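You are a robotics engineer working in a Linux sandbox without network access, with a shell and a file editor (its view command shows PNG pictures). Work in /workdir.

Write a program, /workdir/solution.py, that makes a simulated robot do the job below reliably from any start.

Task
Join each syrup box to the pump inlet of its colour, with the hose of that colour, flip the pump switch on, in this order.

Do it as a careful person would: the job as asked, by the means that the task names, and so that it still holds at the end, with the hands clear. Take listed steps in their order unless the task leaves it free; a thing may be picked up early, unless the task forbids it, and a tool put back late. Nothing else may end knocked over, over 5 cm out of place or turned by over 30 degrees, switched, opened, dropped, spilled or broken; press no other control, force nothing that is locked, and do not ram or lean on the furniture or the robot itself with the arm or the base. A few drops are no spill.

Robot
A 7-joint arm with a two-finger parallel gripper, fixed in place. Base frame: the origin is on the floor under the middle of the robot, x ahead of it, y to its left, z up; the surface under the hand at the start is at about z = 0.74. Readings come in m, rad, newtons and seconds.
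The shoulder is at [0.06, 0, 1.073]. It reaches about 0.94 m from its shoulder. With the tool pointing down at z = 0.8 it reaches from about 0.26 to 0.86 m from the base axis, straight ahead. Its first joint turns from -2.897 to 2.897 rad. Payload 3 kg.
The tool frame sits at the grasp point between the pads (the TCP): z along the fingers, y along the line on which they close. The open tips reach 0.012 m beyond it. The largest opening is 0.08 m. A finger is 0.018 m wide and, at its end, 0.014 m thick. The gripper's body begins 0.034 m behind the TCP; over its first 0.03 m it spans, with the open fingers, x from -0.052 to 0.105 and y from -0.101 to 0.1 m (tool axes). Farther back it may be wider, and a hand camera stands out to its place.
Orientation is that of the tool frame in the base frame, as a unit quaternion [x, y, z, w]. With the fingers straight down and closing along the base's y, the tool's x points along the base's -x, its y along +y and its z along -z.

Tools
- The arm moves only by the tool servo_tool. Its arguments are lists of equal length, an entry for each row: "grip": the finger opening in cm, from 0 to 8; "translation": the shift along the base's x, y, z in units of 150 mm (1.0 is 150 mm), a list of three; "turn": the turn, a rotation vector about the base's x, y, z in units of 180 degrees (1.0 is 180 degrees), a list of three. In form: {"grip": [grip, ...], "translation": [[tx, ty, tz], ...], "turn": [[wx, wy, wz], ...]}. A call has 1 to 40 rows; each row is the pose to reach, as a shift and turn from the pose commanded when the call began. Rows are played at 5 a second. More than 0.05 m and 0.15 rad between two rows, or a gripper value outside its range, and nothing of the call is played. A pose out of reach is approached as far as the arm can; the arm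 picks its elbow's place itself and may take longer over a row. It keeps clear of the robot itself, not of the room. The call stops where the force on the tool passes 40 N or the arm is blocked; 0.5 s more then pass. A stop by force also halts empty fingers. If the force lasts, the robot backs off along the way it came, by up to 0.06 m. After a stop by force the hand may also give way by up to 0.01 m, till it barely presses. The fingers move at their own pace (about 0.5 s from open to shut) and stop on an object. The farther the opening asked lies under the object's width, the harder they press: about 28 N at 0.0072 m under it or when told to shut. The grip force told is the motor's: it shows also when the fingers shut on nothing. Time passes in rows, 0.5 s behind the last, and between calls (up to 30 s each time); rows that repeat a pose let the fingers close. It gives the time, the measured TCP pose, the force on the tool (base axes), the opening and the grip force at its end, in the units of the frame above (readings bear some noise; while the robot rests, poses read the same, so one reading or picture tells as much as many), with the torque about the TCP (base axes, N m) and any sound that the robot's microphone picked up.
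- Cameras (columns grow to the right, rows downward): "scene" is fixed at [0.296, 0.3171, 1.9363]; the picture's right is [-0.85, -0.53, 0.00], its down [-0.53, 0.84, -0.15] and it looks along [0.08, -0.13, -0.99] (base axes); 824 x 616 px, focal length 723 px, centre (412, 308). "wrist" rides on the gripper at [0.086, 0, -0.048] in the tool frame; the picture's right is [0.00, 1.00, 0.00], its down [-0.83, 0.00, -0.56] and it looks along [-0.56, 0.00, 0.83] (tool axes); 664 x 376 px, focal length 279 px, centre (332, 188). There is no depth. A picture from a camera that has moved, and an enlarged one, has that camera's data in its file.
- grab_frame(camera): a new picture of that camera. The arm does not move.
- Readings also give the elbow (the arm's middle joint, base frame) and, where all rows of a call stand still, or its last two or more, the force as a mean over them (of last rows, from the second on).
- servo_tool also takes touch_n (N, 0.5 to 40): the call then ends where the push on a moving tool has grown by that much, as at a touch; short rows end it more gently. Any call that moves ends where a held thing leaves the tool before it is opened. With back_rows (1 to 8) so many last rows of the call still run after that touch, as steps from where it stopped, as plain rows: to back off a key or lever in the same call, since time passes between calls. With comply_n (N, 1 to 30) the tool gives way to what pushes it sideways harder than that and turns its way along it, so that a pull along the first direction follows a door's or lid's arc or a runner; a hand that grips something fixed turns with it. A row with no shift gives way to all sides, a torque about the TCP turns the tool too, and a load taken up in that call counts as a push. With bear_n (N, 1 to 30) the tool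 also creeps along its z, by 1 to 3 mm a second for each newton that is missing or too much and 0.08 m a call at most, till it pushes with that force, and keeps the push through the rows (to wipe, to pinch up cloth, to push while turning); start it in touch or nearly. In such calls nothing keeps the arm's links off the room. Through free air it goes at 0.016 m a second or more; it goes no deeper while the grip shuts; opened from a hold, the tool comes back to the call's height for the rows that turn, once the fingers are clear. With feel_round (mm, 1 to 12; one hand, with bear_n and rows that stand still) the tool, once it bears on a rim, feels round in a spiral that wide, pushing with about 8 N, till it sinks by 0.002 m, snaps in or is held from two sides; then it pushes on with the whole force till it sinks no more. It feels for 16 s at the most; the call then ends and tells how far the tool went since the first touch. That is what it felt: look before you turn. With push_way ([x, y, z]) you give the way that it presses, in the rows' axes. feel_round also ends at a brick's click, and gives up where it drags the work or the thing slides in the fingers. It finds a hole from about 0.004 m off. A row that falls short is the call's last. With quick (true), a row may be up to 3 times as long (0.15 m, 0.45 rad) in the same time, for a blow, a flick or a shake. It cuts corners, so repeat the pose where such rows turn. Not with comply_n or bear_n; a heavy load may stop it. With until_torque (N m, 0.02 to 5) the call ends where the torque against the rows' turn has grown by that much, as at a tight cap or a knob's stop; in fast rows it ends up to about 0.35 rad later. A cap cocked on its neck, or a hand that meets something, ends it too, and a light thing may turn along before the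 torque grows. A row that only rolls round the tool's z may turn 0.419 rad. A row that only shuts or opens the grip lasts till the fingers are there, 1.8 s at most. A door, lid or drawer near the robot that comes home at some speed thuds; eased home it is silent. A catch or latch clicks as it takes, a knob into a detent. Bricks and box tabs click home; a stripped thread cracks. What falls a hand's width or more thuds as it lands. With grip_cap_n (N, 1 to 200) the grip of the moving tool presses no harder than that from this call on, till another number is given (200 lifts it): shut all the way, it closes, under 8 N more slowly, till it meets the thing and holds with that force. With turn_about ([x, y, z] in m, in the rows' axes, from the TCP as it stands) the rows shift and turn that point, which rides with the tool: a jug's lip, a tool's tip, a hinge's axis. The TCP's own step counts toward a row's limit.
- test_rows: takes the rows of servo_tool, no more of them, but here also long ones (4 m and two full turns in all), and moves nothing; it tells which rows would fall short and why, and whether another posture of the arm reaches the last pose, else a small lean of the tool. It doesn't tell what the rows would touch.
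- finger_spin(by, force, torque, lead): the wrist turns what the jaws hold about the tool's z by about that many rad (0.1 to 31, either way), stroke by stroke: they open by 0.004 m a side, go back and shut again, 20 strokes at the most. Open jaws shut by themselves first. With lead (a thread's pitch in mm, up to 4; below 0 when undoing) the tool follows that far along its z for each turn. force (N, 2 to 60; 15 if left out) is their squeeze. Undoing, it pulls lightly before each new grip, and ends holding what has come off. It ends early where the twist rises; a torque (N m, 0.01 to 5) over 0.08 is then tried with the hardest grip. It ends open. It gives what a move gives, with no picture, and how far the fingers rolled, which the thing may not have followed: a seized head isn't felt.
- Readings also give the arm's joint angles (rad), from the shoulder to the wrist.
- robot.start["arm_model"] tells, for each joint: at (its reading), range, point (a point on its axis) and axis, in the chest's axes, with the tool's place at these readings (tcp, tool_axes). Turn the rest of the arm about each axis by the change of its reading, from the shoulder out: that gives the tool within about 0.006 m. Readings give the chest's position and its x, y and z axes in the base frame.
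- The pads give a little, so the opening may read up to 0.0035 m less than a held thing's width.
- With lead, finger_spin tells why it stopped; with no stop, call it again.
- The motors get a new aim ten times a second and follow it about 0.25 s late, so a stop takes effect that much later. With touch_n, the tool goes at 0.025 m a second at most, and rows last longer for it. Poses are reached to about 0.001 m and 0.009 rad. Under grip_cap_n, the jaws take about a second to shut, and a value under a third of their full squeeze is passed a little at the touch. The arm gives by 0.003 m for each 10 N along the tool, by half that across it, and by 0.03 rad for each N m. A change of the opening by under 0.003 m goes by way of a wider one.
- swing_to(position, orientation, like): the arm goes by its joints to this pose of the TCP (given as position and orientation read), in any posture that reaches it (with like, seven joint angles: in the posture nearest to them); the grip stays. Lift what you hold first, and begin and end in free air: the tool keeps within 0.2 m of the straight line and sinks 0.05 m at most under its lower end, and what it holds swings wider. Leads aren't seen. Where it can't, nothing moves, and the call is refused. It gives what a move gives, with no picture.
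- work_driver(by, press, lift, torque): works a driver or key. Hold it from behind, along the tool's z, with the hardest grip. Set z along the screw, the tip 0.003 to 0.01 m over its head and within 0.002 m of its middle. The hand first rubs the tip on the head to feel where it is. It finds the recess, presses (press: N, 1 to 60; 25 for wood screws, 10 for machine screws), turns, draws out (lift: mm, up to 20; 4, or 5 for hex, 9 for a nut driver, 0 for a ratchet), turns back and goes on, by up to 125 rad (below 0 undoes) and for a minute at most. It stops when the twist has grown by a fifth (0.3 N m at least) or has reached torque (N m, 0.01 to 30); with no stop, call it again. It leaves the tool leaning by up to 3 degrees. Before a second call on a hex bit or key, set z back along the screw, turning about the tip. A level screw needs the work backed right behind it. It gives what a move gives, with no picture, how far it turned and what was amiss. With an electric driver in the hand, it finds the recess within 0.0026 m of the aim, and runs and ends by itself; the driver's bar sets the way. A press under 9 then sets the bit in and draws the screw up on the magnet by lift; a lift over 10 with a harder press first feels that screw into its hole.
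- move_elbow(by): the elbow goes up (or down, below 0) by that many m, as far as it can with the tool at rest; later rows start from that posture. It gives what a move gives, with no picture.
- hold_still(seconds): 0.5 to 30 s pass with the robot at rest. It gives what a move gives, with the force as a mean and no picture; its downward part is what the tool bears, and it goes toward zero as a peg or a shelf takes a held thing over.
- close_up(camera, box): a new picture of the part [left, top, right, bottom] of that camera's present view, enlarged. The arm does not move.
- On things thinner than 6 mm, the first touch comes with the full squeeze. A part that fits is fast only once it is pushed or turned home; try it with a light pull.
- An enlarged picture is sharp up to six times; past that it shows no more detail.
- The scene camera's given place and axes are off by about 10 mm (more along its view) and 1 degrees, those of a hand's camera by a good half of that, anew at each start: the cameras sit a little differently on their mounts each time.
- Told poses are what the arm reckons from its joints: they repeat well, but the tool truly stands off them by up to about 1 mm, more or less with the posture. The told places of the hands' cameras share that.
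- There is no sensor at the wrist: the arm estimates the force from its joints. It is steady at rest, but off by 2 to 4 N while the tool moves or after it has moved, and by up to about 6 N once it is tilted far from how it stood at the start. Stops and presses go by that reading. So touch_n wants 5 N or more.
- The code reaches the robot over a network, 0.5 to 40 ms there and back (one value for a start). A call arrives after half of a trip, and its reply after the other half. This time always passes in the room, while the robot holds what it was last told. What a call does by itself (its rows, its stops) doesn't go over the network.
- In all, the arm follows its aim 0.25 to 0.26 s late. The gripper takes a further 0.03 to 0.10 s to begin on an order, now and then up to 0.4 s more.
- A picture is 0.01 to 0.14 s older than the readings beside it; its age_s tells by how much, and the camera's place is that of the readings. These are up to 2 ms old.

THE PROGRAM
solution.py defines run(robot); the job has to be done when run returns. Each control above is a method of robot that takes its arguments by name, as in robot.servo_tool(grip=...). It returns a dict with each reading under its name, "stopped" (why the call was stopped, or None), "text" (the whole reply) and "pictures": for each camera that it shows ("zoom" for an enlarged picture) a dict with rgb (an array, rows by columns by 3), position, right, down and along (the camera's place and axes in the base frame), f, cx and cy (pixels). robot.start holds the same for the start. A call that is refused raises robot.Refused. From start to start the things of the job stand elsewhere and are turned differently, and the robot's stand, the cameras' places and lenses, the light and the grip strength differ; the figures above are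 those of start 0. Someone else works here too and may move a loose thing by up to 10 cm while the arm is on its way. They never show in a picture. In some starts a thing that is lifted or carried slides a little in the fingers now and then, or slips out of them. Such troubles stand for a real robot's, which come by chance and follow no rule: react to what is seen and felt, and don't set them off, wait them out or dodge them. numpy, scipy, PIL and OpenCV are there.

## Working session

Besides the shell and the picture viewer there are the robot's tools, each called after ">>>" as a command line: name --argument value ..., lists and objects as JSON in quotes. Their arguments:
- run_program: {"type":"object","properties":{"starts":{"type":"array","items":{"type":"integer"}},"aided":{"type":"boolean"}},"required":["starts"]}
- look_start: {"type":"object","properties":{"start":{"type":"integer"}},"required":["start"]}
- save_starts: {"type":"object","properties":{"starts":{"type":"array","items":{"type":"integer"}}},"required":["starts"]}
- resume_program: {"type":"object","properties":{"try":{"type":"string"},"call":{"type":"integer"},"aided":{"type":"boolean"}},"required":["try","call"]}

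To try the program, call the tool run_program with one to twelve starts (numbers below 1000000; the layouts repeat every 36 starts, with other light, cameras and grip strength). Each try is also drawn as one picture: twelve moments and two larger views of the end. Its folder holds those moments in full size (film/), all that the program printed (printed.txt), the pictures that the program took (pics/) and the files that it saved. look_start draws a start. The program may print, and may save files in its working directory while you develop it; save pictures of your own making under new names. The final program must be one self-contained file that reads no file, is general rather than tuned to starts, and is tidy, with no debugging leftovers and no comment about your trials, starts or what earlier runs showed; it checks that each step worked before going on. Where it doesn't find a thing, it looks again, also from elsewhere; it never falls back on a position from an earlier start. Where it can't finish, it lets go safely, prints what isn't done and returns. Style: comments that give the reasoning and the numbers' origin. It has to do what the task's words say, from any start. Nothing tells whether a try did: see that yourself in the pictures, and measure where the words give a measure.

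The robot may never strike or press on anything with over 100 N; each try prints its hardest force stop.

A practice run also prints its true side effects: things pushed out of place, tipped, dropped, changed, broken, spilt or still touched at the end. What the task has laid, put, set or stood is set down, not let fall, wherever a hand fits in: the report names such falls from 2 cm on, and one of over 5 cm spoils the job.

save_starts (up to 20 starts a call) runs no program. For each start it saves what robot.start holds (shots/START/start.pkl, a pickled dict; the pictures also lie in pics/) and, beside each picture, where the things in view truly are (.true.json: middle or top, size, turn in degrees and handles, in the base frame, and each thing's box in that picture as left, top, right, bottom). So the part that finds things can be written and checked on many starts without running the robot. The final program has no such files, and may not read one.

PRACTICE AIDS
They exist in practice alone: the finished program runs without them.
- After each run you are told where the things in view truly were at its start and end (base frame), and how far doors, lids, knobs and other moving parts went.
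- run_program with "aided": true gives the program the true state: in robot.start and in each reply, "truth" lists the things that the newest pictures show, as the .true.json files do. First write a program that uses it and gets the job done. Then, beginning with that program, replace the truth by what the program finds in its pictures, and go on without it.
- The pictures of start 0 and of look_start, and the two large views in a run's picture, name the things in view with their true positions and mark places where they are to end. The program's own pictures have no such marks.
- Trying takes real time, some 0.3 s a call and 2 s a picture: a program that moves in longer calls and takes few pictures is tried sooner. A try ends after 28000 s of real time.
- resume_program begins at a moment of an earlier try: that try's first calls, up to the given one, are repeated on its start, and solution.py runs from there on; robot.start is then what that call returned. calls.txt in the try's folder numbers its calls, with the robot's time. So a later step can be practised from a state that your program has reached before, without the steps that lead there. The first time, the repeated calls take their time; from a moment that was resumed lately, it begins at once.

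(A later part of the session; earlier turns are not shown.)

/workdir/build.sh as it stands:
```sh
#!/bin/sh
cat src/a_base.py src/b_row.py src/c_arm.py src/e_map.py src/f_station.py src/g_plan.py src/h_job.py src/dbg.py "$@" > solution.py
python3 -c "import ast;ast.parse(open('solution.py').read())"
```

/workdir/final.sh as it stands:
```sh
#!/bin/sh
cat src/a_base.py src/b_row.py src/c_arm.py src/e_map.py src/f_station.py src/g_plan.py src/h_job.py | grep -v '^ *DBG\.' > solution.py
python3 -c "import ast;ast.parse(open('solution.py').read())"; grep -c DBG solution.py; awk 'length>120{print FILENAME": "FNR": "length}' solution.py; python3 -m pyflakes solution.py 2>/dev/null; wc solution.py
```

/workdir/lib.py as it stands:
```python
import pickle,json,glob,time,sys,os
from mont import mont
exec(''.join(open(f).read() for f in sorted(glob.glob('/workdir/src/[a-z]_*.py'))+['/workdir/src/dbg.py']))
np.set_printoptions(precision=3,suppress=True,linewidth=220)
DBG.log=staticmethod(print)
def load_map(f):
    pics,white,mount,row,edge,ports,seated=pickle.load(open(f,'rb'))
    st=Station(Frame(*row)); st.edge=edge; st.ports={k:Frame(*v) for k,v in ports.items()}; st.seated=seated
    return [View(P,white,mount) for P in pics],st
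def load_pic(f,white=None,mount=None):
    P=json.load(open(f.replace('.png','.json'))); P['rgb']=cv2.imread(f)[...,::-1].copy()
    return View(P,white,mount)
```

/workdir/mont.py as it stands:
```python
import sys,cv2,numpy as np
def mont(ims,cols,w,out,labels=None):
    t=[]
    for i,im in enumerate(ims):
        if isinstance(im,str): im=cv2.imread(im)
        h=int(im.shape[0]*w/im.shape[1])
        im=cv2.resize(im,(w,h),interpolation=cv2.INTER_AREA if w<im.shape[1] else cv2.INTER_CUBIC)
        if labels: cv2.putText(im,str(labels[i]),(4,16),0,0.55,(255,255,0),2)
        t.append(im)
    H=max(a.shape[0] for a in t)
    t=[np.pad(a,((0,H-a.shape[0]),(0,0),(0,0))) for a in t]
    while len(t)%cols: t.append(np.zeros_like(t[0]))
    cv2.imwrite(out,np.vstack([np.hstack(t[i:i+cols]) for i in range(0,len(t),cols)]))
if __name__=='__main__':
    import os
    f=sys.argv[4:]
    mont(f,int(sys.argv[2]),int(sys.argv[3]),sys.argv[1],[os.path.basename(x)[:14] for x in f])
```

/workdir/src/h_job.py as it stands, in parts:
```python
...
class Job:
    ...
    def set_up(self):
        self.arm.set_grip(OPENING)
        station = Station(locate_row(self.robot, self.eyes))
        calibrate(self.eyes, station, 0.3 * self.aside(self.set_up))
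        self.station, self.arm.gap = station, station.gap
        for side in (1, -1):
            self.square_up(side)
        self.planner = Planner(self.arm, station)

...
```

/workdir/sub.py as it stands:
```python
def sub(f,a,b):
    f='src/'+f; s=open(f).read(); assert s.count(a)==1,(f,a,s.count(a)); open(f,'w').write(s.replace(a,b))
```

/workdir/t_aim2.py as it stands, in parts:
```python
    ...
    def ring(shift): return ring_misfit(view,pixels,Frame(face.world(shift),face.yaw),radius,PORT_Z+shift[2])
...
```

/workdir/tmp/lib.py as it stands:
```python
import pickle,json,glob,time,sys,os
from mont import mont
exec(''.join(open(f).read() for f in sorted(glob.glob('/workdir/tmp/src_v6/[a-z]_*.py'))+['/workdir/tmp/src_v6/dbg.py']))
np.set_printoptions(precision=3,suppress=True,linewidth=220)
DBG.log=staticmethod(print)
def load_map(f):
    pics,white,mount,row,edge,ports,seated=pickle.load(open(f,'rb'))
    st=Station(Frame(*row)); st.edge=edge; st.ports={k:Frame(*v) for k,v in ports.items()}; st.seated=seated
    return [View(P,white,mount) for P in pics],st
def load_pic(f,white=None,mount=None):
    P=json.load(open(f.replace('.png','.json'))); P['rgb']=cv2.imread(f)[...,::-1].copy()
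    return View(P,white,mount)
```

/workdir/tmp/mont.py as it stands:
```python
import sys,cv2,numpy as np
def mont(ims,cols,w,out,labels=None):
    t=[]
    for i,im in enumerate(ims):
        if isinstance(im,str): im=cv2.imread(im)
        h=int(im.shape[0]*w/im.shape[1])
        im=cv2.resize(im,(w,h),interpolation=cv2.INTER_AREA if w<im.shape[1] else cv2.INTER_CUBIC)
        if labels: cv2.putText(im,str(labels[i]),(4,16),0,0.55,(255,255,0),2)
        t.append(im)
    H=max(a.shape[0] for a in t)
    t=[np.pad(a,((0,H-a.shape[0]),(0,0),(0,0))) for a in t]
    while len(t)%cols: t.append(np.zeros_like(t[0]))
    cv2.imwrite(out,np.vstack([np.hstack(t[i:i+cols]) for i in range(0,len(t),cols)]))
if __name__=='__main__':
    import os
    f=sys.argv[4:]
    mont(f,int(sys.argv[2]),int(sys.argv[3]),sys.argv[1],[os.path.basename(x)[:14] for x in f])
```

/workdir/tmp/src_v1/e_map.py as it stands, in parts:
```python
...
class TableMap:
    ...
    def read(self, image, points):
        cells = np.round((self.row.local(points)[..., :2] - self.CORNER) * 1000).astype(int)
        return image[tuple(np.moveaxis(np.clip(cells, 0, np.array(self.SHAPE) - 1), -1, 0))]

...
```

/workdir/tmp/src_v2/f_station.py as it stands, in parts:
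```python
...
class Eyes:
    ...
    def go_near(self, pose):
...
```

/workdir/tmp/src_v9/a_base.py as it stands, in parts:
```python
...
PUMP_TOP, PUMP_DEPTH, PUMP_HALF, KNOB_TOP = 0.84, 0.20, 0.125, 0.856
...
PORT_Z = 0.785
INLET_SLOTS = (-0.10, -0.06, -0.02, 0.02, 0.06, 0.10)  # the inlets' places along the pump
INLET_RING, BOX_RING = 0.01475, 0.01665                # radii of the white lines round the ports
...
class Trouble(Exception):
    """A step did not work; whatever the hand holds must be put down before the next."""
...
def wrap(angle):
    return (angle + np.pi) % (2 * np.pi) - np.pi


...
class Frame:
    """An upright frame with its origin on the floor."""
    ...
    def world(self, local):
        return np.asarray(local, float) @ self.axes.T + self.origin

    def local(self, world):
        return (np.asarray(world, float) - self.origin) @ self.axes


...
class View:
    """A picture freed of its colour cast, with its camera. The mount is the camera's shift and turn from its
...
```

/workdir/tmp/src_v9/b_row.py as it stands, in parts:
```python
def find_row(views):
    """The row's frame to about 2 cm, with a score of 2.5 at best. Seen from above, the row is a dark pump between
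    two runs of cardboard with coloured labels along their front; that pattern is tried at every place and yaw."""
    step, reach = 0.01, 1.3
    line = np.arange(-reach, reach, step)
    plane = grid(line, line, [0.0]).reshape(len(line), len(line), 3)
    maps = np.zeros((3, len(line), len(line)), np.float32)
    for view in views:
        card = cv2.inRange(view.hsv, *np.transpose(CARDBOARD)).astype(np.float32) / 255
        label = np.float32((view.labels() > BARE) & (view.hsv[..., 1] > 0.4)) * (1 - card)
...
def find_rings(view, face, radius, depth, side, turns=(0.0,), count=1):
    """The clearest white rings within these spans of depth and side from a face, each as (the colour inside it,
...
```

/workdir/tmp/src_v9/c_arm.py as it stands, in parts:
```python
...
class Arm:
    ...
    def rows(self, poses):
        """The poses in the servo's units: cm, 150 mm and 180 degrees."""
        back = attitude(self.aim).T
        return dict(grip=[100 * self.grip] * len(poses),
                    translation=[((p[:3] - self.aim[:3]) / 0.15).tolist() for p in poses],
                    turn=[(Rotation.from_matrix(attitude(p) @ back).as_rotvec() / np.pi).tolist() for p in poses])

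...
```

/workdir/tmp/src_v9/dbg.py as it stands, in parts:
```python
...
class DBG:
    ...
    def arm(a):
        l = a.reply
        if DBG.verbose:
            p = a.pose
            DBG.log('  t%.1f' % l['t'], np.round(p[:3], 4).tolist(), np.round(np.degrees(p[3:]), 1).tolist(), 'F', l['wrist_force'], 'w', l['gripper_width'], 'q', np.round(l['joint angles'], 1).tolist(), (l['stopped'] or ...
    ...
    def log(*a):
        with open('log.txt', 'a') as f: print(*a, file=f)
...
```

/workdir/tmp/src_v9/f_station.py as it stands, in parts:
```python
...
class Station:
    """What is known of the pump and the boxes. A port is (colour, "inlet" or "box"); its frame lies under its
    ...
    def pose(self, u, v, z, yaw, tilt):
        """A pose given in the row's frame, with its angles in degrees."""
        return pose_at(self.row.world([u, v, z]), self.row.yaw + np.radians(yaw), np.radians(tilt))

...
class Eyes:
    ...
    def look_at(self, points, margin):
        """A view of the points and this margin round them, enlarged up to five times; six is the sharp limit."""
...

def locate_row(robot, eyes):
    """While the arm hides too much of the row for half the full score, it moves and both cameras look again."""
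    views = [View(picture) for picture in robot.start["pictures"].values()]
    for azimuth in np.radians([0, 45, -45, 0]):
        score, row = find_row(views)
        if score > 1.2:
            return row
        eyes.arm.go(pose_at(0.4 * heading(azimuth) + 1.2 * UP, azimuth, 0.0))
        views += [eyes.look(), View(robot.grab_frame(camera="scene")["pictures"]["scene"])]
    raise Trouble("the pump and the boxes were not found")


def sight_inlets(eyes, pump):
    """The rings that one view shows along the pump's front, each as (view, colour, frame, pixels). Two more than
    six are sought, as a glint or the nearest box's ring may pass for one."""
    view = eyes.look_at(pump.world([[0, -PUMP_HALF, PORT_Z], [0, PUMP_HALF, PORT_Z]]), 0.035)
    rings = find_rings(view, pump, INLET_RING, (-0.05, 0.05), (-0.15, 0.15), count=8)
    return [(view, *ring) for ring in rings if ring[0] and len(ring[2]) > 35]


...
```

```bash
cd /workdir && ls runs/040_start100/film | head -20; cat runs/040_start100/printed.txt; grep -B6 -A3 "passed its limit" runs/03[159]_*/log.txt | cut -c1-210 | head -50
```

```text
00_0s.png
01_36s.png
02_77s.png
03_113s.png
04_169s.png
05_239s.png
06_337s.png
07_466s.png
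08_642s.png
09_759s.png
10_888s.png
11_986s.png
All six hoses are joined and the pump is on.
runs/031_start43/log.txt-  t796.1 [0.3962, 0.5082, 0.7779] [131.2, -0.0, 0.1] F [-0.2, 0.8, -0.4] w 0.06 q [1.0, 0.7, 0.0, 2.0, -0.0, 0.5, -1.3]   
runs/031_start43/log.txt-  t797.0 [0.3965, 0.5086, 0.779] [131.2, -0.0, 0.1] F [0.8, 0.2, -1.1] w 0.026 q [1.0, 0.6, 0.0, 2.0, -0.0, 0.5, -1.3]   
runs/031_start43/log.txt-  t797.7 [0.3964, 0.5087, 0.7726] [131.2, -0.0, 0.1] F [1.5, 0.5, 1.7] w 0.026 q [1.0, 0.7, 0.0, 2.0, -0.0, 0.5, -1.3]   
runs/031_start43/log.txt-  t799.5 [0.3973, 0.5089, 0.7635] [131.2, -0.1, -0.0] F [0.1, -0.4, 3.6] w 0.026 q [0.9, 0.7, 0.0, 2.0, -0.0, 0.5, -1.3] stopped in row 6: the force on the tool changed by as much as wa
runs/031_start43/log.txt-SPREAD 0.0105
runs/031_start43/log.txt-  t800.2 [0.3964, 0.5084, 0.7629] [131.2, 0.0, -0.1] F [0.5, -0.9, 4.4] w 0.0256 q [0.9, 0.7, 0.0, 2.0, -0.0, 0.5, -1.3]   
runs/031_start43/log.txt:  t801.3 [0.3962, 0.5082, 0.7639] [131.0, -0.3, -0.5] F [1.2, -0.1, 5.6] w 0.0304 q [1.0, 0.7, 0.0, 2.0, -0.1, 0.5, -1.3] stopped in row 1: the force on the tool passed its limit at 40 
runs/031_start43/log.txt-  t802.6 [0.3971, 0.5084, 0.7782] [131.5, 0.2, 0.2] F [0.3, 0.1, 0.6] w 0.0596 q [0.9, 0.7, 0.0, 2.0, -0.0, 0.5, -1.3]   
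runs/031_start43/log.txt-  t803.5 [0.397, 0.5084, 0.7781] [131.5, 0.2, 0.2] F [0.3, 0.2, 0.6] w 0.0256 q [0.9, 0.7, 0.0, 2.0, -0.0, 0.5, -1.3]   
runs/031_start43/log.txt-TROUBLE the fingers came down on something
--
runs/035_start147/log.txt-  t20.8 [0.4055, 0.0388, 0.9495] [0.3, 10.0, -0.0] F [0.5, 1.0, 1.2] w 0.0 q [1.1, -0.9, -1.1, 2.9, -1.1, 0.9, 0.9]   
runs/035_start147/log.txt-swing [ 0.8 -0.3 -1.2  2.7 -2.2 -0.   1.7] margin 0.36
runs/035_start147/log.txt-  t22.9 [0.4635, -0.0577, 0.94] [0.2, 35.2, -0.2] F [1.2, 0.9, 2.6] w 0.0 q [0.8, -0.3, -1.2, 2.7, -2.1, -0.0, 1.6]   
runs/035_start147/log.txt-  t24.1 [0.4636, -0.058, 0.9261] [0.3, 37.5, 1.1] F [-0.7, 1.0, -0.2] w 0.0 q [1.0, -0.5, -1.5, 2.7, -2.2, 0.1, 1.6]   
runs/035_start147/log.txt-  t24.9 [0.4632, -0.0578, 0.9202] [-0.1, 37.1, 0.8] F [0.6, 0.5, 2.1] w 0.0 q [1.0, -0.5, -1.5, 2.7, -2.2, 0.2, 1.5]   
runs/035_start147/log.txt-  t26.4 [0.4637, -0.0578, 0.8315] [0.3, 35.3, 0.0] F [0.1, -0.3, 1.8] w 0.0 q [1.4, -0.7, -1.9, 2.7, -2.5, 0.4, 1.6]   
runs/035_start147/log.txt:  t28.8 [0.482, -0.0568, 0.8317] [0.4, 35.1, 0.5] F [0.1, -0.2, 1.7] w 0.0 q [1.4, -0.8, -1.9, 2.6, -2.4, 0.4, 1.5] stopped in row 10: the force on the tool passed its limit at 40 N (t
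runs/035_start147/log.txt-  t29.9 [0.4569, -0.0566, 0.8321] [0.3, 35.2, 0.3] F [1.5, 1.5, 1.8] w 0.0 q [1.3, -0.8, -1.9, 2.7, -2.4, 0.4, 1.6]   
runs/035_start147/log.txt-  t30.9 [0.4569, -0.0565, 0.8321] [0.3, 35.2, 0.3] F [1.6, 1.0, 1.7] w 0.026 q [1.3, -0.8, -1.9, 2.7, -2.4, 0.4, 1.6]   
runs/035_start147/log.txt-  t32.1 [0.4569, -0.0566, 0.9395] [0.2, 34.8, 0.3] F [0.5, 1.6, -1.1] w 0.026 q [0.8, -0.4, -1.3, 2.8, -2.0, 0.1, 1.4]   
--
runs/039_start60/log.txt-  t1379.3 [0.6036, 0.0341, 0.779] [20.0, 24.8, -0.1] F [1.1, -0.7, 0.2] w 0.0261 q [-1.0, 0.9, 0.8, 2.2, -1.8, 0.3, 1.0]   
runs/039_start60/log.txt-  t1380.2 [0.6031, 0.0346, 0.7792] [20.2, 24.9, 0.0] F [-1.2, 0.3, -0.2] w 0.0053 q [-1.0, 0.9, 0.8, 2.2, -1.8, 0.3, 1.0]   
runs/039_start60/log.txt-  t1382.4 [0.6036, 0.0445, 0.7991] [19.8, 29.3, 0.1] F [2.5, -1.2, -6.3] w 0.0053 q [-1.0, 0.9, 0.9, 2.2, -2.0, 0.3, 1.1] stopped in row 3: the force on the tool changed by as much as w
runs/039_start60/log.txt-TROUBLE the hose was held down
runs/039_start60/log.txt-  t1383.6 [0.6026, 0.0474, 0.8362] [20.1, 28.5, 0.1] F [7.6, 3.3, -20.4] w 0.0053 q [-1.1, 0.7, 0.9, 2.3, -1.8, 0.2, 1.0]   
runs/039_start60/log.txt-  t1384.7 [0.6047, 0.0377, 0.8376] [20.3, 24.6, 0.0] F [9.0, 7.0, -22.8] w 0.0053 q [-1.1, 0.7, 0.9, 2.3, -1.5, 0.3, 0.8]   
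runs/039_start60/log.txt:  t1385.2 [0.6027, 0.0351, 0.8472] [20.1, 24.8, 0.3] F [0.0, -1.4, 0.2] w 0.0053 q [-1.1, 0.7, 1.0, 2.3, -1.5, 0.3, 0.7] stopped in row 1: the force on the tool passed its limit at 40 N
runs/039_start60/log.txt-  t1386.8 [0.6028, 0.0359, 0.8249] [20.1, 24.9, 0.3] F [-3.3, -1.6, 2.5] w 0.0053 q [-1.0, 0.7, 0.9, 2.3, -1.6, 0.3, 0.8] stopped in row 5: the force on the tool changed by as much as w
runs/039_start60/log.txt-  t1388.7 [0.6022, 0.036, 0.8252] [20.1, 24.8, 0.3] F [0.7, -0.9, 1.0] w 0.0264 q [-1.0, 0.7, 0.9, 2.3, -1.6, 0.3, 0.8]   
runs/039_start60/log.txt-  t1389.6 [0.6037, 0.0355, 0.8401] [20.1, 24.8, 0.2] F [1.9, -1.1, 0.6] w 0.0264 q [-1.1, 0.7, 0.9, 2.3, -1.5, 0.3, 0.8]   
--
runs/039_start60/log.txt-MOVE ('yellow', 'box')
runs/039_start60/log.txt-swing [ 0.3  0.1 -0.3  2.4  0.8  0.3 -1.2] margin 0.26
runs/039_start60/log.txt-  t1760.0 [0.6011, -0.0294, 0.94] [26.5, 25.1, 0.0] F [-0.5, 0.4, 0.7] w 0.0254 q [0.2, 0.1, -0.3, 2.4, 0.8, 0.3, -1.2]   
runs/039_start60/log.txt-  t1761.3 [0.6009, -0.0292, 0.8418] [26.4, 25.1, -0.1] F [-0.2, -0.5, 0.2] w 0.0254 q [0.1, 0.4, -0.1, 2.3, 1.3, 0.2, -1.7]   
runs/039_start60/log.txt-  t1762.2 [0.6005, -0.0298, 0.802] [26.4, 25.0, -0.1] F [1.0, 0.1, 1.9] w 0.0254 q [0.1, 0.5, -0.0, 2.3, 1.5, 0.2, -1.9]   
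runs/039_start60/log.txt-  t1764.1 [0.6005, -0.0293, 0.7816] [26.4, 25.0, -0.1] F [-0.3, -0.6, 1.0] w 0.0254 q [0.1, 0.5, -0.0, 2.2, 1.6, 0.2, -2.0]   
runs/039_start60/log.txt:  t1765.0 [0.5989, -0.0311, 0.78] [26.0, 24.6, -0.0] F [2.1, 0.4, -0.6] w 0.0059 q [0.1, 0.5, -0.0, 2.2, 1.6, 0.2, -2.0] stopped in row 1: the force on the tool passed its limit at 40 N
runs/039_start60/log.txt-  t1766.5 [0.599, -0.0299, 0.7915] [25.9, 24.3, 0.2] F [-0.2, 0.5, -4.1] w 0.0056 q [0.1, 0.5, -0.0, 2.2, 1.5, 0.2, -1.9] stopped in row 3: the force on the tool changed by as much as w
runs/039_start60/log.txt-TROUBLE the hose was held down
runs/039_start60/log.txt-  t1767.2 [0.5996, -0.0294, 0.7995] [26.3, 24.5, 0.2] F [-2.5, 0.5, -12.4] w 0.0056 q [0.1, 0.5, -0.0, 2.3, 1.5, 0.2, -1.9]   
```

>>> save_starts --starts '[1008,1009,1010,1011,1012,1013,1014,1015,1016,1017,1018,1019,1020,1021,1022,1023,1024,1025,1026,1027]'

```text
shots/1008: start.pkl, pics/000_scene.true.json, pics/000_wrist.true.json
shots/1009: start.pkl, pics/000_scene.true.json, pics/000_wrist.true.json
shots/1010: start.pkl, pics/000_scene.true.json, pics/000_wrist.true.json
shots/1011: start.pkl, pics/000_scene.true.json, pics/000_wrist.true.json
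shots/1012: start.pkl, pics/000_scene.true.json, pics/000_wrist.true.json
shots/1013: start.pkl, pics/000_scene.true.json, pics/000_wrist.true.json
shots/1014: start.pkl, pics/000_scene.true.json, pics/000_wrist.true.json
shots/1015: start.pkl, pics/000_scene.true.json, pics/000_wrist.true.json
shots/1016: start.pkl, pics/000_scene.true.json, pics/000_wrist.true.json
shots/1017: start.pkl, pics/000_scene.true.json, pics/000_wrist.true.json
shots/1018: start.pkl, pics/000_scene.true.json, pics/000_wrist.true.json
shots/1019: start.pkl, pics/000_scene.true.json, pics/000_wrist.true.json
shots/1020: start.pkl, pics/000_scene.true.json, pics/000_wrist.true.json
shots/1021: start.pkl, pics/000_scene.true.json, pics/000_wrist.true.json
shots/1022: start.pkl, pics/000_scene.true.json, pics/000_wrist.true.json
shots/1023: start.pkl, pics/000_scene.true.json, pics/000_wrist.true.json
shots/1024: start.pkl, pics/000_scene.true.json, pics/000_wrist.true.json
shots/1025: start.pkl, pics/000_scene.true.json, pics/000_wrist.true.json
shots/1026: start.pkl, pics/000_scene.true.json, pics/000_wrist.true.json
shots/1027: start.pkl, pics/000_scene.true.json, pics/000_wrist.true.json
```

>>> save_starts --starts '[1028,1029,1030,1031,1032,1033,1034,1035,1036,1037,1038,1039,1040,1041,1042,1043,1044,1045,1046,1047]'

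```text
shots/1028: start.pkl, pics/000_scene.true.json, pics/000_wrist.true.json
shots/1029: start.pkl, pics/000_scene.true.json, pics/000_wrist.true.json
shots/1030: start.pkl, pics/000_scene.true.json, pics/000_wrist.true.json
shots/1031: start.pkl, pics/000_scene.true.json, pics/000_wrist.true.json
shots/1032: start.pkl, pics/000_scene.true.json, pics/000_wrist.true.json
shots/1033: start.pkl, pics/000_scene.true.json, pics/000_wrist.true.json
shots/1034: start.pkl, pics/000_scene.true.json, pics/000_wrist.true.json
shots/1035: start.pkl, pics/000_scene.true.json, pics/000_wrist.true.json
shots/1036: start.pkl, pics/000_scene.true.json, pics/000_wrist.true.json
shots/1037: start.pkl, pics/000_scene.true.json, pics/000_wrist.true.json
shots/1038: start.pkl, pics/000_scene.true.json, pics/000_wrist.true.json
shots/1039: start.pkl, pics/000_scene.true.json, pics/000_wrist.true.json
shots/1040: start.pkl, pics/000_scene.true.json, pics/000_wrist.true.json
shots/1041: start.pkl, pics/000_scene.true.json, pics/000_wrist.true.json
shots/1042: start.pkl, pics/000_scene.true.json, pics/000_wrist.true.json
shots/1043: start.pkl, pics/000_scene.true.json, pics/000_wrist.true.json
shots/1044: start.pkl, pics/000_scene.true.json, pics/000_wrist.true.json
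shots/1045: start.pkl, pics/000_scene.true.json, pics/000_wrist.true.json
shots/1046: start.pkl, pics/000_scene.true.json, pics/000_wrist.true.json
shots/1047: start.pkl, pics/000_scene.true.json, pics/000_wrist.true.json
```

```bash
cd /workdir; python3 - <<'EOF'
import json,glob,numpy as np
seen=set()
for d in sorted(glob.glob('/workdir/runs/*_start*')):
    k=d.split('start')[-1]
    f=d+'/pics/000_scene.json'
    if k in seen or not glob.glob(f): continue
    seen.add(k); j=json.load(open(f))
    if j['along'][2]>-0.85: print(d[-14:],np.round(j['position'],2),np.round(j['along'],2),round(j['f']))
print(len(seen))
EOF
```

```text
uns/005_start2 [-0.69  0.45  1.33] [ 0.9   0.04 -0.44] 846
ns/031_start58 [-0.62  0.51  1.31] [ 0.88  0.01 -0.48] 846
s/035_start147 [-0.29  0.92  1.17] [ 0.75 -0.59 -0.3 ] 805
ns/035_start53 [0.55 0.77 1.19] [-0.   -0.96 -0.27] 821
s/040_start110 [ 0.44 -0.38  1.53] [-0.19  0.72 -0.67] 606
ns/040_start89 [0.48 0.78 1.18] [ 0.05 -0.97 -0.25] 840
65
```

```bash
cd /workdir && cat > t_row.py <<'EOF'
from lib import *
from multiprocessing import Pool
def est(d):
    return find_row([load_pic(d+'/pics/000_scene.png'),load_pic(d+'/pics/000_wrist.png')])
def job(a):
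    k,d=a; s,r=est(d); j=json.load(open(d+'/pics/000_scene.json')); return k,d,s,r.origin,r.yaw,j['along'][2]
items=[(int(d.split('/')[-1]),d) for d in glob.glob('shots/*')]+[(int(d.split('start')[-1]),d) for d in glob.glob('runs/040_start*')+['runs/031_start58','runs/035_start147','runs/035_start53']]
with Pool(2) as p: R=p.map(job,sorted(items))
pickle.dump(R,open('tmp/rows.pkl','wb'))
ref={k:Frame(o,y) for k,d,s,o,y,a in R if k<36}
for k,d,s,o,y,a in R:
    t=ref[k%36]; e=t.local(o)[:2]*1e3; dy=np.degrees(wrap(y-t.yaw))
    if abs(e).max()>18 or abs(dy)>2.5 or a>-0.8 or s<1.4: print(k,'score %.2f'%s,np.round(e),'%.0f'%dy,'along %.2f'%a)
EOF
time python3 t_row.py
```

```text
2 score 1.90 [0. 0.] 0 along -0.44
10 score 2.11 [0. 0.] 0 along -0.71
53 score 1.81 [ 0. 14.] 0 along -0.27
58 score 1.93 [-15.  28.] 2 along -0.48
83 score 1.84 [29. 13.] -4 along -0.99
89 score 1.59 [-56.  29.] -2 along -0.25
106 score 1.93 [-42.   1.] -2 along -0.97
110 score 1.66 [21. 22.] -2 along -0.67
147 score 1.69 [30. 10.] 0 along -0.30
1009 score 2.04 [21.  7.] 0 along -0.98
1011 score 1.94 [40. 10.] 0 along -0.96
1014 score 1.74 [-20.  10.] 0 along -1.00
1016 score 1.95 [-21.   7.] 0 along -0.94
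1017 score 1.85 [-19.  36.] -4 along -0.95
1020 score 2.14 [ 30. -10.] 0 along -0.95
1021 score 2.06 [  0. -20.] 0 along -1.00
1024 score 1.94 [-10. -20.] 0 along -0.98
1025 score 1.59 [-7. -7.] -2 along -0.24
1029 score 2.09 [-10.  30.] 0 along -0.94
1030 score 2.00 [-21.   7.] 2 along -0.98
1032 score 1.80 [20. 20.] 0 along -0.98
1038 score 1.96 [29. 28.] -2 along -1.00
1041 score 1.93 [ 20. -11.] -2 along -0.98
1042 score 1.94 [-50. -20.] 0 along -0.99
1043 score 1.93 [-20.  20.] 0 along -0.99
1046 score 1.86 [21. 22.] -2 along -0.98
1047 score 1.95 [20.  0.] 0 along -1.00
real	2m24.579s
user	4m30.220s
sys	0m1.505s
```

```bash
cd /workdir && cat > tmp/e11.py <<'EOF'
import sys; sys.path.insert(0,'/workdir')
from sub import sub
sub('b_row.py','''"""The row's frame to about 2 cm, with a score''','''"""The row's rough frame, with a score''')
sub('f_station.py','''def locate_row(robot, eyes):
    """While the arm hides too much of the row for half the full score, it moves and both cameras look again."""
    views = [View(picture) for picture in robot.start["pictures"].values()]
    for azimuth in np.radians([0, 45, -45, 0]):
        score, row = find_row(views)
        if score > 1.2:
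            return row
''','''def locate_row(robot, eyes, looks):
    """The arm moves and both cameras look again at least so many times, and for as long as the arm hides too much
    of the row for half the full score."""
    views = [View(picture) for picture in robot.start["pictures"].values()]
    for done, azimuth in enumerate(np.radians([0, 45, -45, 0])):
        score, row = find_row(views)
        if score > 1.2 and done >= looks:
            return row
''')
sub('f_station.py','''def sight_inlets(eyes, pump):
    """The rings that one view shows along the pump's front, each as (view, colour, frame, pixels). Two more than
    six are sought, as a glint or the nearest box's ring may pass for one."""
    view = eyes.look_at(pump.world([[0, -PUMP_HALF, PORT_Z], [0, PUMP_HALF, PORT_Z]]), 0.035)
    rings = find_rings(view, pump, INLET_RING, (-0.05, 0.05), (-0.15, 0.15), count=8)
    return [(view, *ring) for ring in rings if ring[0] and len(ring[2]) > 35]
''','''def sight_inlets(eyes, pump, doubt=0.05):
    """The rings that one view shows within this doubt of the inlets, each as (view, colour, frame, pixels). Two
    more than six are sought, as a glint or the nearest box's ring may pass for one."""
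    reach = INLET_SLOTS[-1] + doubt
    view = eyes.look_at(pump.world([[0, -reach, PORT_Z], [0, reach, PORT_Z]]), 0.012)
    rings = find_rings(view, pump, INLET_RING, (-doubt, doubt), (-reach, reach), count=8)
    return [(view, *ring) for ring in rings if ring[0] and len(ring[2]) > 35]


def centre_row(eyes, station):
    """A slanting scene camera mistakes the boxes' fronts for their tops, and may put the row 6 cm off. It is moved
    to the middle of the clearest ring of each colour, as seen well above the fingers in the picture."""
    eyes.arm.go_near(station.pose(-0.09, 0, 0.97, 0, 0))
    centres = {colour: face.origin for _, colour, face, _ in sight_inlets(eyes, station.row, 0.1)[::-1]}
    DBG.log('centre', {c: np.round(station.row.local(p)[:2] * 1e3).tolist() for c, p in centres.items()})
    if len(centres) < 3:
        raise Trouble("the pump is not where it was seen")
    station.row = station.pump = Frame(np.median(list(centres.values()), 0), station.row.yaw)
''')
sub('h_job.py','''        station = Station(locate_row(self.robot, self.eyes))
''','''        station = Station(locate_row(self.robot, self.eyes, self.misses[self.set_up]))
        centre_row(self.eyes, station)
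''')
EOF
python3 tmp/e11.py; ./final.sh; python3 - <<'EOF'
from lib import *
for d in ['runs/040_start89','runs/040_start106','runs/040_start110','runs/039_start64','runs/035_start147']:
    sc,row=find_row([load_pic(d+'/pics/000_scene.png'),load_pic(d+'/pics/000_wrist.png')])
    for f in [sorted(glob.glob(d+'/pics/00*wrist.png'))[1]]+sorted(glob.glob(d+'/pics/00*zoom.png'))[:2]:
        v=load_pic(f); t=time.time()
        print(f[-26:],round(v.f),[(c,np.round(row.local(fr.origin)[:2]*1e3).astype(int).tolist(),len(p)) for c,fr,p in find_rings(v,row,INLET_RING,(-0.1,0.1),(-0.2,0.2),count=8) if c and len(p)>35],round(time.time()-t,1))
EOF
```

```text
0
 1797 12422 99783 solution.py
start89/pics/003_wrist.png 279 [] 0.2
_start89/pics/004_zoom.png 595 [('green', [54, -122], 60), ('blue', [48, 135], 60), ('brown', [52, -8], 60), ('blue', [50, 31], 36)] 0.2
_start89/pics/007_zoom.png 668 [('blue', [52, 27], 60), ('brown', [52, -11], 60), ('green', [54, -125], 60), ('orange', [52, -50], 60), ('yellow', [54, -87], 60), ('red', [50, 64], 60)] 0.2
tart106/pics/004_wrist.png 279 [('brown', [24, 9], 58), ('orange', [24, -30], 56), ('red', [22, 87], 54), ('green', [26, -110], 52), ('yellow', [26, -71], 52), ('blue', [22, 48], 56), ('blue', [22, 157], 57)] 0.2
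start106/pics/005_zoom.png 591 [('red', [22, 88], 60), ('brown', [24, 9], 60), ('green', [26, -110], 60), ('orange', [24, -30], 60), ('yellow', [26, -71], 60), ('blue', [22, 48], 60), ('blue', [20, 156], 38)] 0.2
start106/pics/007_zoom.png 668 [('orange', [26, -30], 60), ('green', [26, -110], 60), ('yellow', [26, -71], 60), ('brown', [26, 9], 60), ('blue', [26, 49], 60), ('red', [24, 88], 51)] 0.1
tart110/pics/003_wrist.png 279 [] 0.2
start110/pics/004_zoom.png 593 [('red', [-8, 76], 60), ('blue', [-6, 36], 60), ('green', [0, -122], 60), ('brown', [-4, -3], 60), ('yellow', [-2, -83], 60), ('orange', [-4, -42], 60), ('blue', [-12, 145], 44)] 0.1
start110/pics/007_zoom.png 666 [('yellow', [0, -86], 60), ('orange', [-2, -47], 60), ('green', [2, -125], 60), ('brown', [-4, -9], 60), ('blue', [-6, 31], 60), ('red', [-6, 72], 48)] 0.2
start64/pics/004_wrist.png 279 [('blue', [-12, 168], 36), ('brown', [-8, 25], 38), ('red', [-10, 100], 41), ('yellow', [-2, -152], 45), ('blue', [-8, 63], 43), ('yellow', [-6, -50], 43), ('orange', [-6, -12], 44)] 0.2
_start64/pics/005_zoom.png 579 [('red', [-10, 100], 60), ('brown', [-8, 25], 60), ('blue', [-8, 63], 60), ('yellow', [-6, -48], 60), ('orange', [-6, -11], 60), ('yellow', [-2, -152], 42), ('green', [-4, -86], 60)] 0.2
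_start64/pics/007_zoom.png 659 [('yellow', [-10, -53], 60), ('brown', [-12, 22], 60), ('blue', [-14, 60], 60), ('orange', [-12, -17], 60), ('green', [-10, -92], 60), ('yellow', [-8, -158], 43), ('blue', [-16, 166], 60)] 0.1
tart147/pics/003_wrist.png 279 [('brown', [2, 10], 52), ('orange', [2, -29], 48), ('yellow', [2, -68], 47), ('blue', [2, 49], 52), ('red', [0, 88], 53), ('green', [2, -107], 48), ('blue', [0, 160], 47)] 0.2
start147/pics/004_zoom.png 591 [('yellow', [2, -68], 60), ('orange', [2, -29], 60), ('brown', [2, 10], 60), ('green', [2, -107], 60), ('blue', [2, 51], 60), ('red', [2, 90], 60)] 0.2
start147/pics/007_zoom.png 668 [('green', [2, -108], 60), ('yellow', [2, -69], 60), ('blue', [0, 48], 60), ('orange', [2, -30], 60), ('brown', [0, 9], 60), ('red', [0, 87], 36)] 0.1
```

```bash
cd /workdir && cat > tmp/e12.py <<'EOF'
import sys; sys.path.insert(0,'/workdir')
from sub import sub
sub('f_station.py','''    """The rings that one view shows within this doubt of the inlets, each as (view, colour, frame, pixels). Two
    more than six are sought, as a glint or the nearest box's ring may pass for one."""
    reach = INLET_SLOTS[-1] + doubt
    view = eyes.look_at(pump.world([[0, -reach, PORT_Z], [0, reach, PORT_Z]]), 0.012)
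    rings = find_rings(view, pump, INLET_RING, (-doubt, doubt), (-reach, reach), count=8)
''','''    """The rings that one view shows so far before or behind the pump's front, each as (view, colour, frame, pixels).
    Two more than six are sought, as a glint or the nearest box's ring may pass for one."""
    view = eyes.look_at(pump.world([[0, -PUMP_HALF, PORT_Z], [0, PUMP_HALF, PORT_Z]]), 0.035)
    rings = find_rings(view, pump, INLET_RING, (-doubt, doubt), (-0.15, 0.15), count=8)
''')
sub('f_station.py','''to the middle of the clearest ring of each colour, as seen well above the fingers in the picture."""''',
'''to the middle of the clearest ring of each colour, seen with an upright hand, whose fingers then hide none."""''')
# log-only debug: no extra robot calls
s=open('src/dbg.py').read()
s+='''
DBG.hand = DBG.both = lambda *a: None
_arm0 = DBG.arm
def _arm1(a):
    _arm0(a)
    if 'passed its limit' in (a.reply['stopped'] or ''):
        import traceback
        DBG.log('FORCE', a.reply['stopped'], [(f.name, f.lineno) for f in traceback.extract_stack()[-9:-2]])
DBG.arm = _arm1
'''
open('src/dbg.py','w').write(s)
EOF
cp src/dbg.py tmp/dbg_full.py; python3 tmp/e12.py; ./final.sh; ./build.sh; python3 -c "import solution"
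```

```text
0
 1796 12420 99772 solution.py
```

>>> run_program --starts '[89,100,92,103,106,109]'

```text
start 89: the program crashed; ended at 461 s after 293 calls; force stops 0; side effects: none; picture: runs/043_start89/film.png
truly, at the start (base frame, m): brown hose middle [0.474, -0.056, 0.744]; brown hose plug middle [0.612, 0.056, 0.748], turned -50.0 degrees; brown hose plug middle [0.34, -0.173, 0.748], turned 130.0 degrees; orange hose middle [0.276, -0.453, 0.744]; orange hose plug middle [0.422, -0.35, 0.748], turned -54.0 degrees; orange hose plug middle [0.135, -0.561, 0.748], turned 126.0 degrees; red hose middle [0.662, -0.041, 0.744]; red hose plug middle [0.827, 0.029, 0.748], turned -63.0 degrees; red hose plug middle [0.51, -0.134, 0.748], turned 117.0 degrees; green hose middle [0.189, -0.38, 0.744]; green hose plug middle [0.327, -0.268, 0.748], turned -50.0 degrees; green hose plug middle [0.055, -0.498, 0.748], turned 130.0 degrees; blue hose middle [0.586, -0.147, 0.744]; blue hose plug middle [0.726, -0.037, 0.748], turned -51.0 degrees; blue hose plug middle [0.451, -0.264, 0.748], turned 130.0 degrees; yellow hose middle [0.239, -0.401, 0.744]
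truly, at the end (base frame, m): brown hose middle [0.45, -0.123, 0.752]; brown hose plug middle [0.379, 0.003, 0.658], turned 56.0 degrees; brown hose plug middle [0.519, -0.278, 0.785], turned -136.0 degrees; orange hose middle [0.335, -0.218, 0.748]; orange hose plug middle [0.49, -0.306, 0.784], turned -134.0 degrees; orange hose plug middle [0.213, -0.162, 0.641], turned 44.0 degrees; red hose middle [0.474, -0.076, 0.749]; red hose plug middle [0.421, 0.049, 0.641], turned 33.0 degrees; red hose plug middle [0.574, -0.22, 0.785], turned -135.0 degrees; green hose middle [0.326, -0.225, 0.744]; green hose plug middle [0.433, -0.363, 0.785], turned -135.0 degrees; green hose plug middle [0.242, -0.125, 0.635], turned 11.0 degrees; blue hose middle [0.475, -0.104, 0.756]; blue hose plug middle [0.523, 0.053, 0.748], turned -30.0 degrees; blue hose plug middle [0.546, -0.249, 0.785], turned -135.0 degrees; yellow hose middle [0.328, -0.223, 0.745]
solution.py:1357: RuntimeWarning: invalid value encountered in sqrt
  goals[:, :3] = root + np.sqrt(span ** 2 - 0.03 ** 2) * spun([1.0, 0, 0], spokes)[:, 0]
Traceback (most recent call last):
  File "solution.py", line 1829, in run
    job.connect()
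    ~~~~~~~~~~~^^
  File "solution.py", line 1774, in connect
    self.work(side, fewest)
    ~~~~~~~~~^^^^^^^^^^^^^^
  File "solution.py", line 1749, in work
    end, way = planner.choose(table, station.unfinished(fewest, side), may_move)
               ~~~~~~~~~~~~~~^^^^^^^^^^^^^^^^^^^^^^^^^^^^^^^^^^^^^^^^^^^^^^^^^^^
  File "solution.py", line 1215, in choose
    cost, way = (self.fetch if self.station.anchor(end.colour) else self.shift)(table, end)
                ~~~~~~~~~~~~~~~~~~~~~~~~~~~~~~~~~~~~~~~~~~~~~~~~~~~~~~~~~~~~~~~^^^^^^^^^^^^
  File "solution.py", line 1362, in fetch
    total = (grip_costs[k] + self.landing_costs(table, end, centres, tails) + awkward(goals)
                             ~~~~~~~~~~~~~~~~~~^^^^^^^^^^^^^^^^^^^^^^^^^^^^
  File "solution.py", line 1273, in landing_costs
    + 3 * shortfall(table.room(end.colour, grips_at(centres, yaws, 0.0), AROUND_PLUG), 0.04) ** 1.5
                    ~~~~~~~~~~^^^^^^^^^^^^^^^^^^^^^^^^^^^^^^^^^^^^^^^^^^^^^^^^^^^^^^^
  File "solution.py", line 859, in room
    return np.minimum(self.others[colour].query(points, distance_upper_bound=0.04)[0].min(-1), 0.04)
                      ~~~~~~~~~~~~~~~~~~~~~~~~~^^^^^^^^^^^^^^^^^^^^^^^^^^^^^^^^^^^
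  File "scipy/spatial/_ckdtree.pyx", line 794, in scipy.spatial._ckdtree.cKDTree.query
ValueError: 'x' must be finite, check for nan or inf values

start 100: the program ran to its end; ended at 952 s after 587 calls; force stops 0; side effects: none; picture: runs/043_start100/film.png
truly, at the start (base frame, m): brown hose middle [0.444, 0.479, 0.744]; brown hose plug middle [0.441, 0.657, 0.748], turned 2.0 degrees; brown hose plug middle [0.454, 0.301, 0.748], turned -178.0 degrees; orange hose middle [0.558, -0.043, 0.744]; orange hose plug middle [0.575, 0.134, 0.748], turned -5.0 degrees; orange hose plug middle [0.547, -0.221, 0.748], turned 175.0 degrees; red hose middle [0.539, 0.503, 0.746]; red hose plug middle [0.506, 0.68, 0.748], turned 14.0 degrees; red hose plug middle [0.595, 0.335, 0.748], turned -166.0 degrees; green hose middle [0.454, -0.101, 0.746]; green hose plug middle [0.457, 0.077, 0.748], turned 1.0 degrees; green hose plug middle [0.466, -0.28, 0.748], turned -179.0 degrees; blue hose middle [0.526, 0.419, 0.744]; blue hose plug middle [0.545, 0.596, 0.748], turned -5.0 degrees; blue hose plug middle [0.514, 0.241, 0.748], turned 175.0 degrees; yellow hose middle [0.478, 0.018, 0.744]
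truly, at the end (base frame, m): brown hose middle [0.53, 0.342, 0.779]; brown hose plug middle [0.613, 0.462, 0.785], turned -89.0 degrees; brown hose plug middle [0.612, 0.221, 0.785], turned -91.0 degrees; orange hose middle [0.531, 0.059, 0.768]; orange hose plug middle [0.613, 0.18, 0.785], turned -89.0 degrees; orange hose plug middle [0.611, -0.061, 0.785], turned -91.0 degrees; red hose middle [0.531, 0.427, 0.773]; red hose plug middle [0.613, 0.552, 0.785], turned -89.0 degrees; red hose plug middle [0.612, 0.301, 0.785], turned -92.0 degrees; green hose middle [0.527, -0.025, 0.774]; green hose plug middle [0.613, 0.099, 0.785], turned -88.0 degrees; green hose plug middle [0.598, -0.156, 0.785], turned -97.0 degrees; blue hose middle [0.512, 0.315, 0.765]; blue hose plug middle [0.613, 0.372, 0.785], turned -90.0 degrees; blue hose plug middle [0.612, 0.26, 0.785], turned -90.0 degrees; yellow hose middle [0.51, 0.083, 0.774]
All six hoses are joined and the pump is on.
{'snap': 12, 'click': 1}

start 92: the program ran to its end; ended at 839 s after 534 calls; force stops 0; side effects: none; picture: runs/043_start92/film.png
truly, at the start (base frame, m): brown hose middle [0.006, 0.542, 0.744]; brown hose plug middle [-0.128, 0.659, 0.748], turned 50.0 degrees; brown hose plug middle [0.144, 0.43, 0.748], turned -130.0 degrees; orange hose middle [0.459, 0.29, 0.744]; orange hose plug middle [0.33, 0.412, 0.748], turned 48.0 degrees; orange hose plug middle [0.593, 0.172, 0.748], turned -133.0 degrees; red hose middle [0.067, 0.587, 0.744]; red hose plug middle [-0.057, 0.716, 0.748], turned 45.0 degrees; red hose plug middle [0.197, 0.463, 0.748], turned -133.0 degrees; green hose middle [0.303, 0.221, 0.744]; green hose plug middle [0.176,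 0.346, 0.748], turned 47.0 degrees; green hose plug middle [0.435, 0.101, 0.748], turned -133.0 degrees; blue hose middle [0.121, 0.601, 0.744]; blue hose plug middle [-0.011, 0.721, 0.748], turned 50.0 degrees; blue hose plug middle [0.254, 0.483, 0.748], turned -132.0 degrees; yellow hose middle [0.393, 0.249, 0.744]
truly, at the end (base frame, m): brown hose middle [0.133, 0.546, 0.775]; brown hose plug middle [0.107, 0.688, 0.785], turned -43.0 degrees; brown hose plug middle [0.277, 0.519, 0.785], turned -47.0 degrees; orange hose middle [0.334, 0.345, 0.78]; orange hose plug middle [0.306, 0.489, 0.785], turned -43.0 degrees; orange hose plug middle [0.477, 0.319, 0.785], turned -46.0 degrees; red hose middle [0.073, 0.605, 0.772]; red hose plug middle [0.026, 0.749, 0.785], turned -39.0 degrees; red hose plug middle [0.221, 0.575, 0.785], turned -46.0 degrees; green hose middle [0.395, 0.288, 0.775]; green hose plug middle [0.363, 0.433, 0.785], turned -43.0 degrees; green hose plug middle [0.541, 0.255, 0.785], turned -45.0 degrees; blue hose middle [0.137, 0.512, 0.771]; blue hose plug middle [0.17, 0.625, 0.785], turned -44.0 degrees; blue hose plug middle [0.249, 0.546, 0.785], turned -46.0 degrees; yellow hose middle [0.302, 0.35, 0.765]
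All six hoses are joined and the pump is on.
{'snap': 12, 'click': 1}

start 103: the program ran to its end; ended at 1109 s after 700 calls; force stops 0; side effects: none; picture: runs/043_start103/film.png
truly, at the start (base frame, m): brown hose middle [0.051, 0.608, 0.744]; brown hose plug middle [-0.066, 0.742, 0.748], turned 42.0 degrees; brown hose plug middle [0.173, 0.478, 0.748], turned -138.0 degrees; orange hose middle [0.509, 0.344, 0.744]; orange hose plug middle [0.375, 0.462, 0.748], turned 50.0 degrees; orange hose plug middle [0.646, 0.231, 0.748], turned -130.0 degrees; red hose middle [0.142, 0.647, 0.744]; red hose plug middle [0.012, 0.77, 0.748], turned 48.0 degrees; red hose plug middle [0.276, 0.53, 0.748], turned -132.0 degrees; green hose middle [0.334, 0.367, 0.745]; green hose plug middle [0.231, 0.511, 0.748], turned 35.0 degrees; green hose plug middle [0.453, 0.236, 0.748], turned -137.0 degrees; blue hose middle [0.163, 0.687, 0.744]; blue hose plug middle [0.03, 0.806, 0.748], turned 49.0 degrees; blue hose plug middle [0.299, 0.572, 0.748], turned -131.0 degrees; yellow hose middle [0.422, 0.301, 0.747]
truly, at the end (base frame, m): brown hose middle [0.205, 0.615, 0.777]; brown hose plug middle [0.177, 0.759, 0.785], turned -44.0 degrees; brown hose plug middle [0.348, 0.589, 0.785], turned -46.0 degrees; orange hose middle [0.404, 0.416, 0.778]; orange hose plug middle [0.377, 0.56, 0.785], turned -44.0 degrees; orange hose plug middle [0.548, 0.39, 0.785], turned -46.0 degrees; red hose middle [0.146, 0.678, 0.773]; red hose plug middle [0.114, 0.824, 0.785], turned -44.0 degrees; red hose plug middle [0.291, 0.645, 0.785], turned -47.0 degrees; green hose middle [0.469, 0.361, 0.774]; green hose plug middle [0.434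, 0.503, 0.785], turned -43.0 degrees; green hose plug middle [0.611, 0.326, 0.785], turned -46.0 degrees; blue hose middle [0.208, 0.585, 0.767]; blue hose plug middle [0.241, 0.696, 0.785], turned -44.0 degrees; blue hose plug middle [0.32, 0.617, 0.785], turned -46.0 degrees; yellow hose middle [0.375, 0.417, 0.768]
All six hoses are joined and the pump is on.
{'snap': 12, 'click': 1}

start 106: the program ran to its end; ended at 1166 s after 689 calls; force stops 0; side effects: none; picture: runs/043_start106/film.png
truly, at the start (base frame, m): brown hose middle [0.563, 0.091, 0.744]; brown hose plug middle [0.7, 0.205, 0.748], turned -50.0 degrees; brown hose plug middle [0.43, -0.028, 0.748], turned 131.0 degrees; orange hose middle [0.324, -0.327, 0.744]; orange hose plug middle [0.442, -0.194, 0.748], turned -41.0 degrees; orange hose plug middle [0.211, -0.465, 0.748], turned 139.0 degrees; red hose middle [0.651, 0.094, 0.744]; red hose plug middle [0.781, 0.219, 0.748], turned -44.0 degrees; red hose plug middle [0.519, -0.028, 0.748], turned 130.0 degrees; green hose middle [0.234, -0.251, 0.744]; green hose plug middle [0.368, -0.135, 0.748], turned -48.0 degrees; blue hose middle [0.633, -0.012, 0.744]; blue hose plug middle [0.753, 0.118, 0.748], turned -41.0 degrees; blue hose plug middle [0.519, -0.145, 0.748], turned 138.0 degrees; yellow hose middle [0.313, -0.262, 0.744]; yellow hose plug middle [0.441, -0.139, 0.748], turned -45.0 degrees
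truly, at the end (base frame, m): brown hose middle [0.58, -0.028, 0.776]; brown hose plug middle [0.724, 0.0, 0.785], turned -134.0 degrees; brown hose plug middle [0.554, -0.171, 0.785], turned -136.0 degrees; orange hose middle [0.382, -0.228, 0.77]; orange hose plug middle [0.524, -0.2, 0.785], turned -133.0 degrees; orange hose plug middle [0.354, -0.37, 0.785], turned -137.0 degrees; red hose middle [0.644, 0.03, 0.772]; red hose plug middle [0.788, 0.063, 0.785], turned -134.0 degrees; red hose plug middle [0.61, -0.114, 0.785], turned -137.0 degrees; green hose middle [0.322, -0.286, 0.775]; green hose plug middle [0.468, -0.257, 0.785], turned -133.0 degrees; green hose plug middle [0.281, -0.433, 0.785], turned -143.0 degrees; blue hose middle [0.553, -0.029, 0.768]; blue hose plug middle [0.661, -0.064, 0.785], turned -134.0 degrees; blue hose plug middle [0.582, -0.143, 0.785], turned -136.0 degrees; yellow hose middle [0.381, -0.203, 0.772]
All six hoses are joined and the pump is on.
{'snap': 12, 'click': 1}

start 109: the program ran to its end; ended at 1077 s after 665 calls; force stops 0; side effects: none; picture: runs/043_start109/film.png
truly, at the start (base frame, m): brown hose middle [0.04, 0.509, 0.744]; brown hose plug middle [-0.091, 0.632, 0.748], turned 49.0 degrees; brown hose plug middle [0.172, 0.387, 0.748], turned -135.0 degrees; orange hose middle [0.504, 0.24, 0.744]; orange hose plug middle [0.36, 0.344, 0.748], turned 55.0 degrees; orange hose plug middle [0.652, 0.141, 0.748], turned -125.0 degrees; red hose middle [0.109, 0.532, 0.744]; red hose plug middle [-0.023, 0.653, 0.748], turned 51.0 degrees; red hose plug middle [0.241, 0.41, 0.748], turned -133.0 degrees; green hose middle [0.399, 0.183, 0.744]; green hose plug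 middle [0.281, 0.317, 0.748], turned 42.0 degrees; green hose plug middle [0.523, 0.054, 0.748], turned -137.0 degrees; blue hose middle [0.146, 0.562, 0.744]; blue hose plug middle [0.019, 0.687, 0.748], turned 46.0 degrees; blue hose plug middle [0.277, 0.442, 0.748], turned -134.0 degrees; yellow hose middle [0.411, 0.227, 0.744]
truly, at the end (base frame, m): brown hose middle [0.168, 0.51, 0.777]; brown hose plug middle [0.142, 0.653, 0.785], turned -44.0 degrees; brown hose plug middle [0.312, 0.482, 0.785], turned -47.0 degrees; orange hose middle [0.37, 0.311, 0.775]; orange hose plug middle [0.342, 0.454, 0.785], turned -43.0 degrees; orange hose plug middle [0.511, 0.283, 0.785], turned -47.0 degrees; red hose middle [0.112, 0.573, 0.771]; red hose plug middle [0.079, 0.717, 0.785], turned -44.0 degrees; red hose plug middle [0.256, 0.54, 0.785], turned -47.0 degrees; green hose middle [0.434, 0.267, 0.766]; green hose plug middle [0.398, 0.398, 0.784], turned -45.0 degrees; green hose plug middle [0.575, 0.21, 0.785], turned -49.0 degrees; blue hose middle [0.175, 0.478, 0.767]; blue hose plug middle [0.206, 0.59, 0.785], turned -44.0 degrees; blue hose plug middle [0.284, 0.51, 0.785], turned -45.0 degrees; yellow hose middle [0.368, 0.302, 0.773]
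All six hoses are joined and the pump is on.
{'snap': 12, 'click': 1}
```

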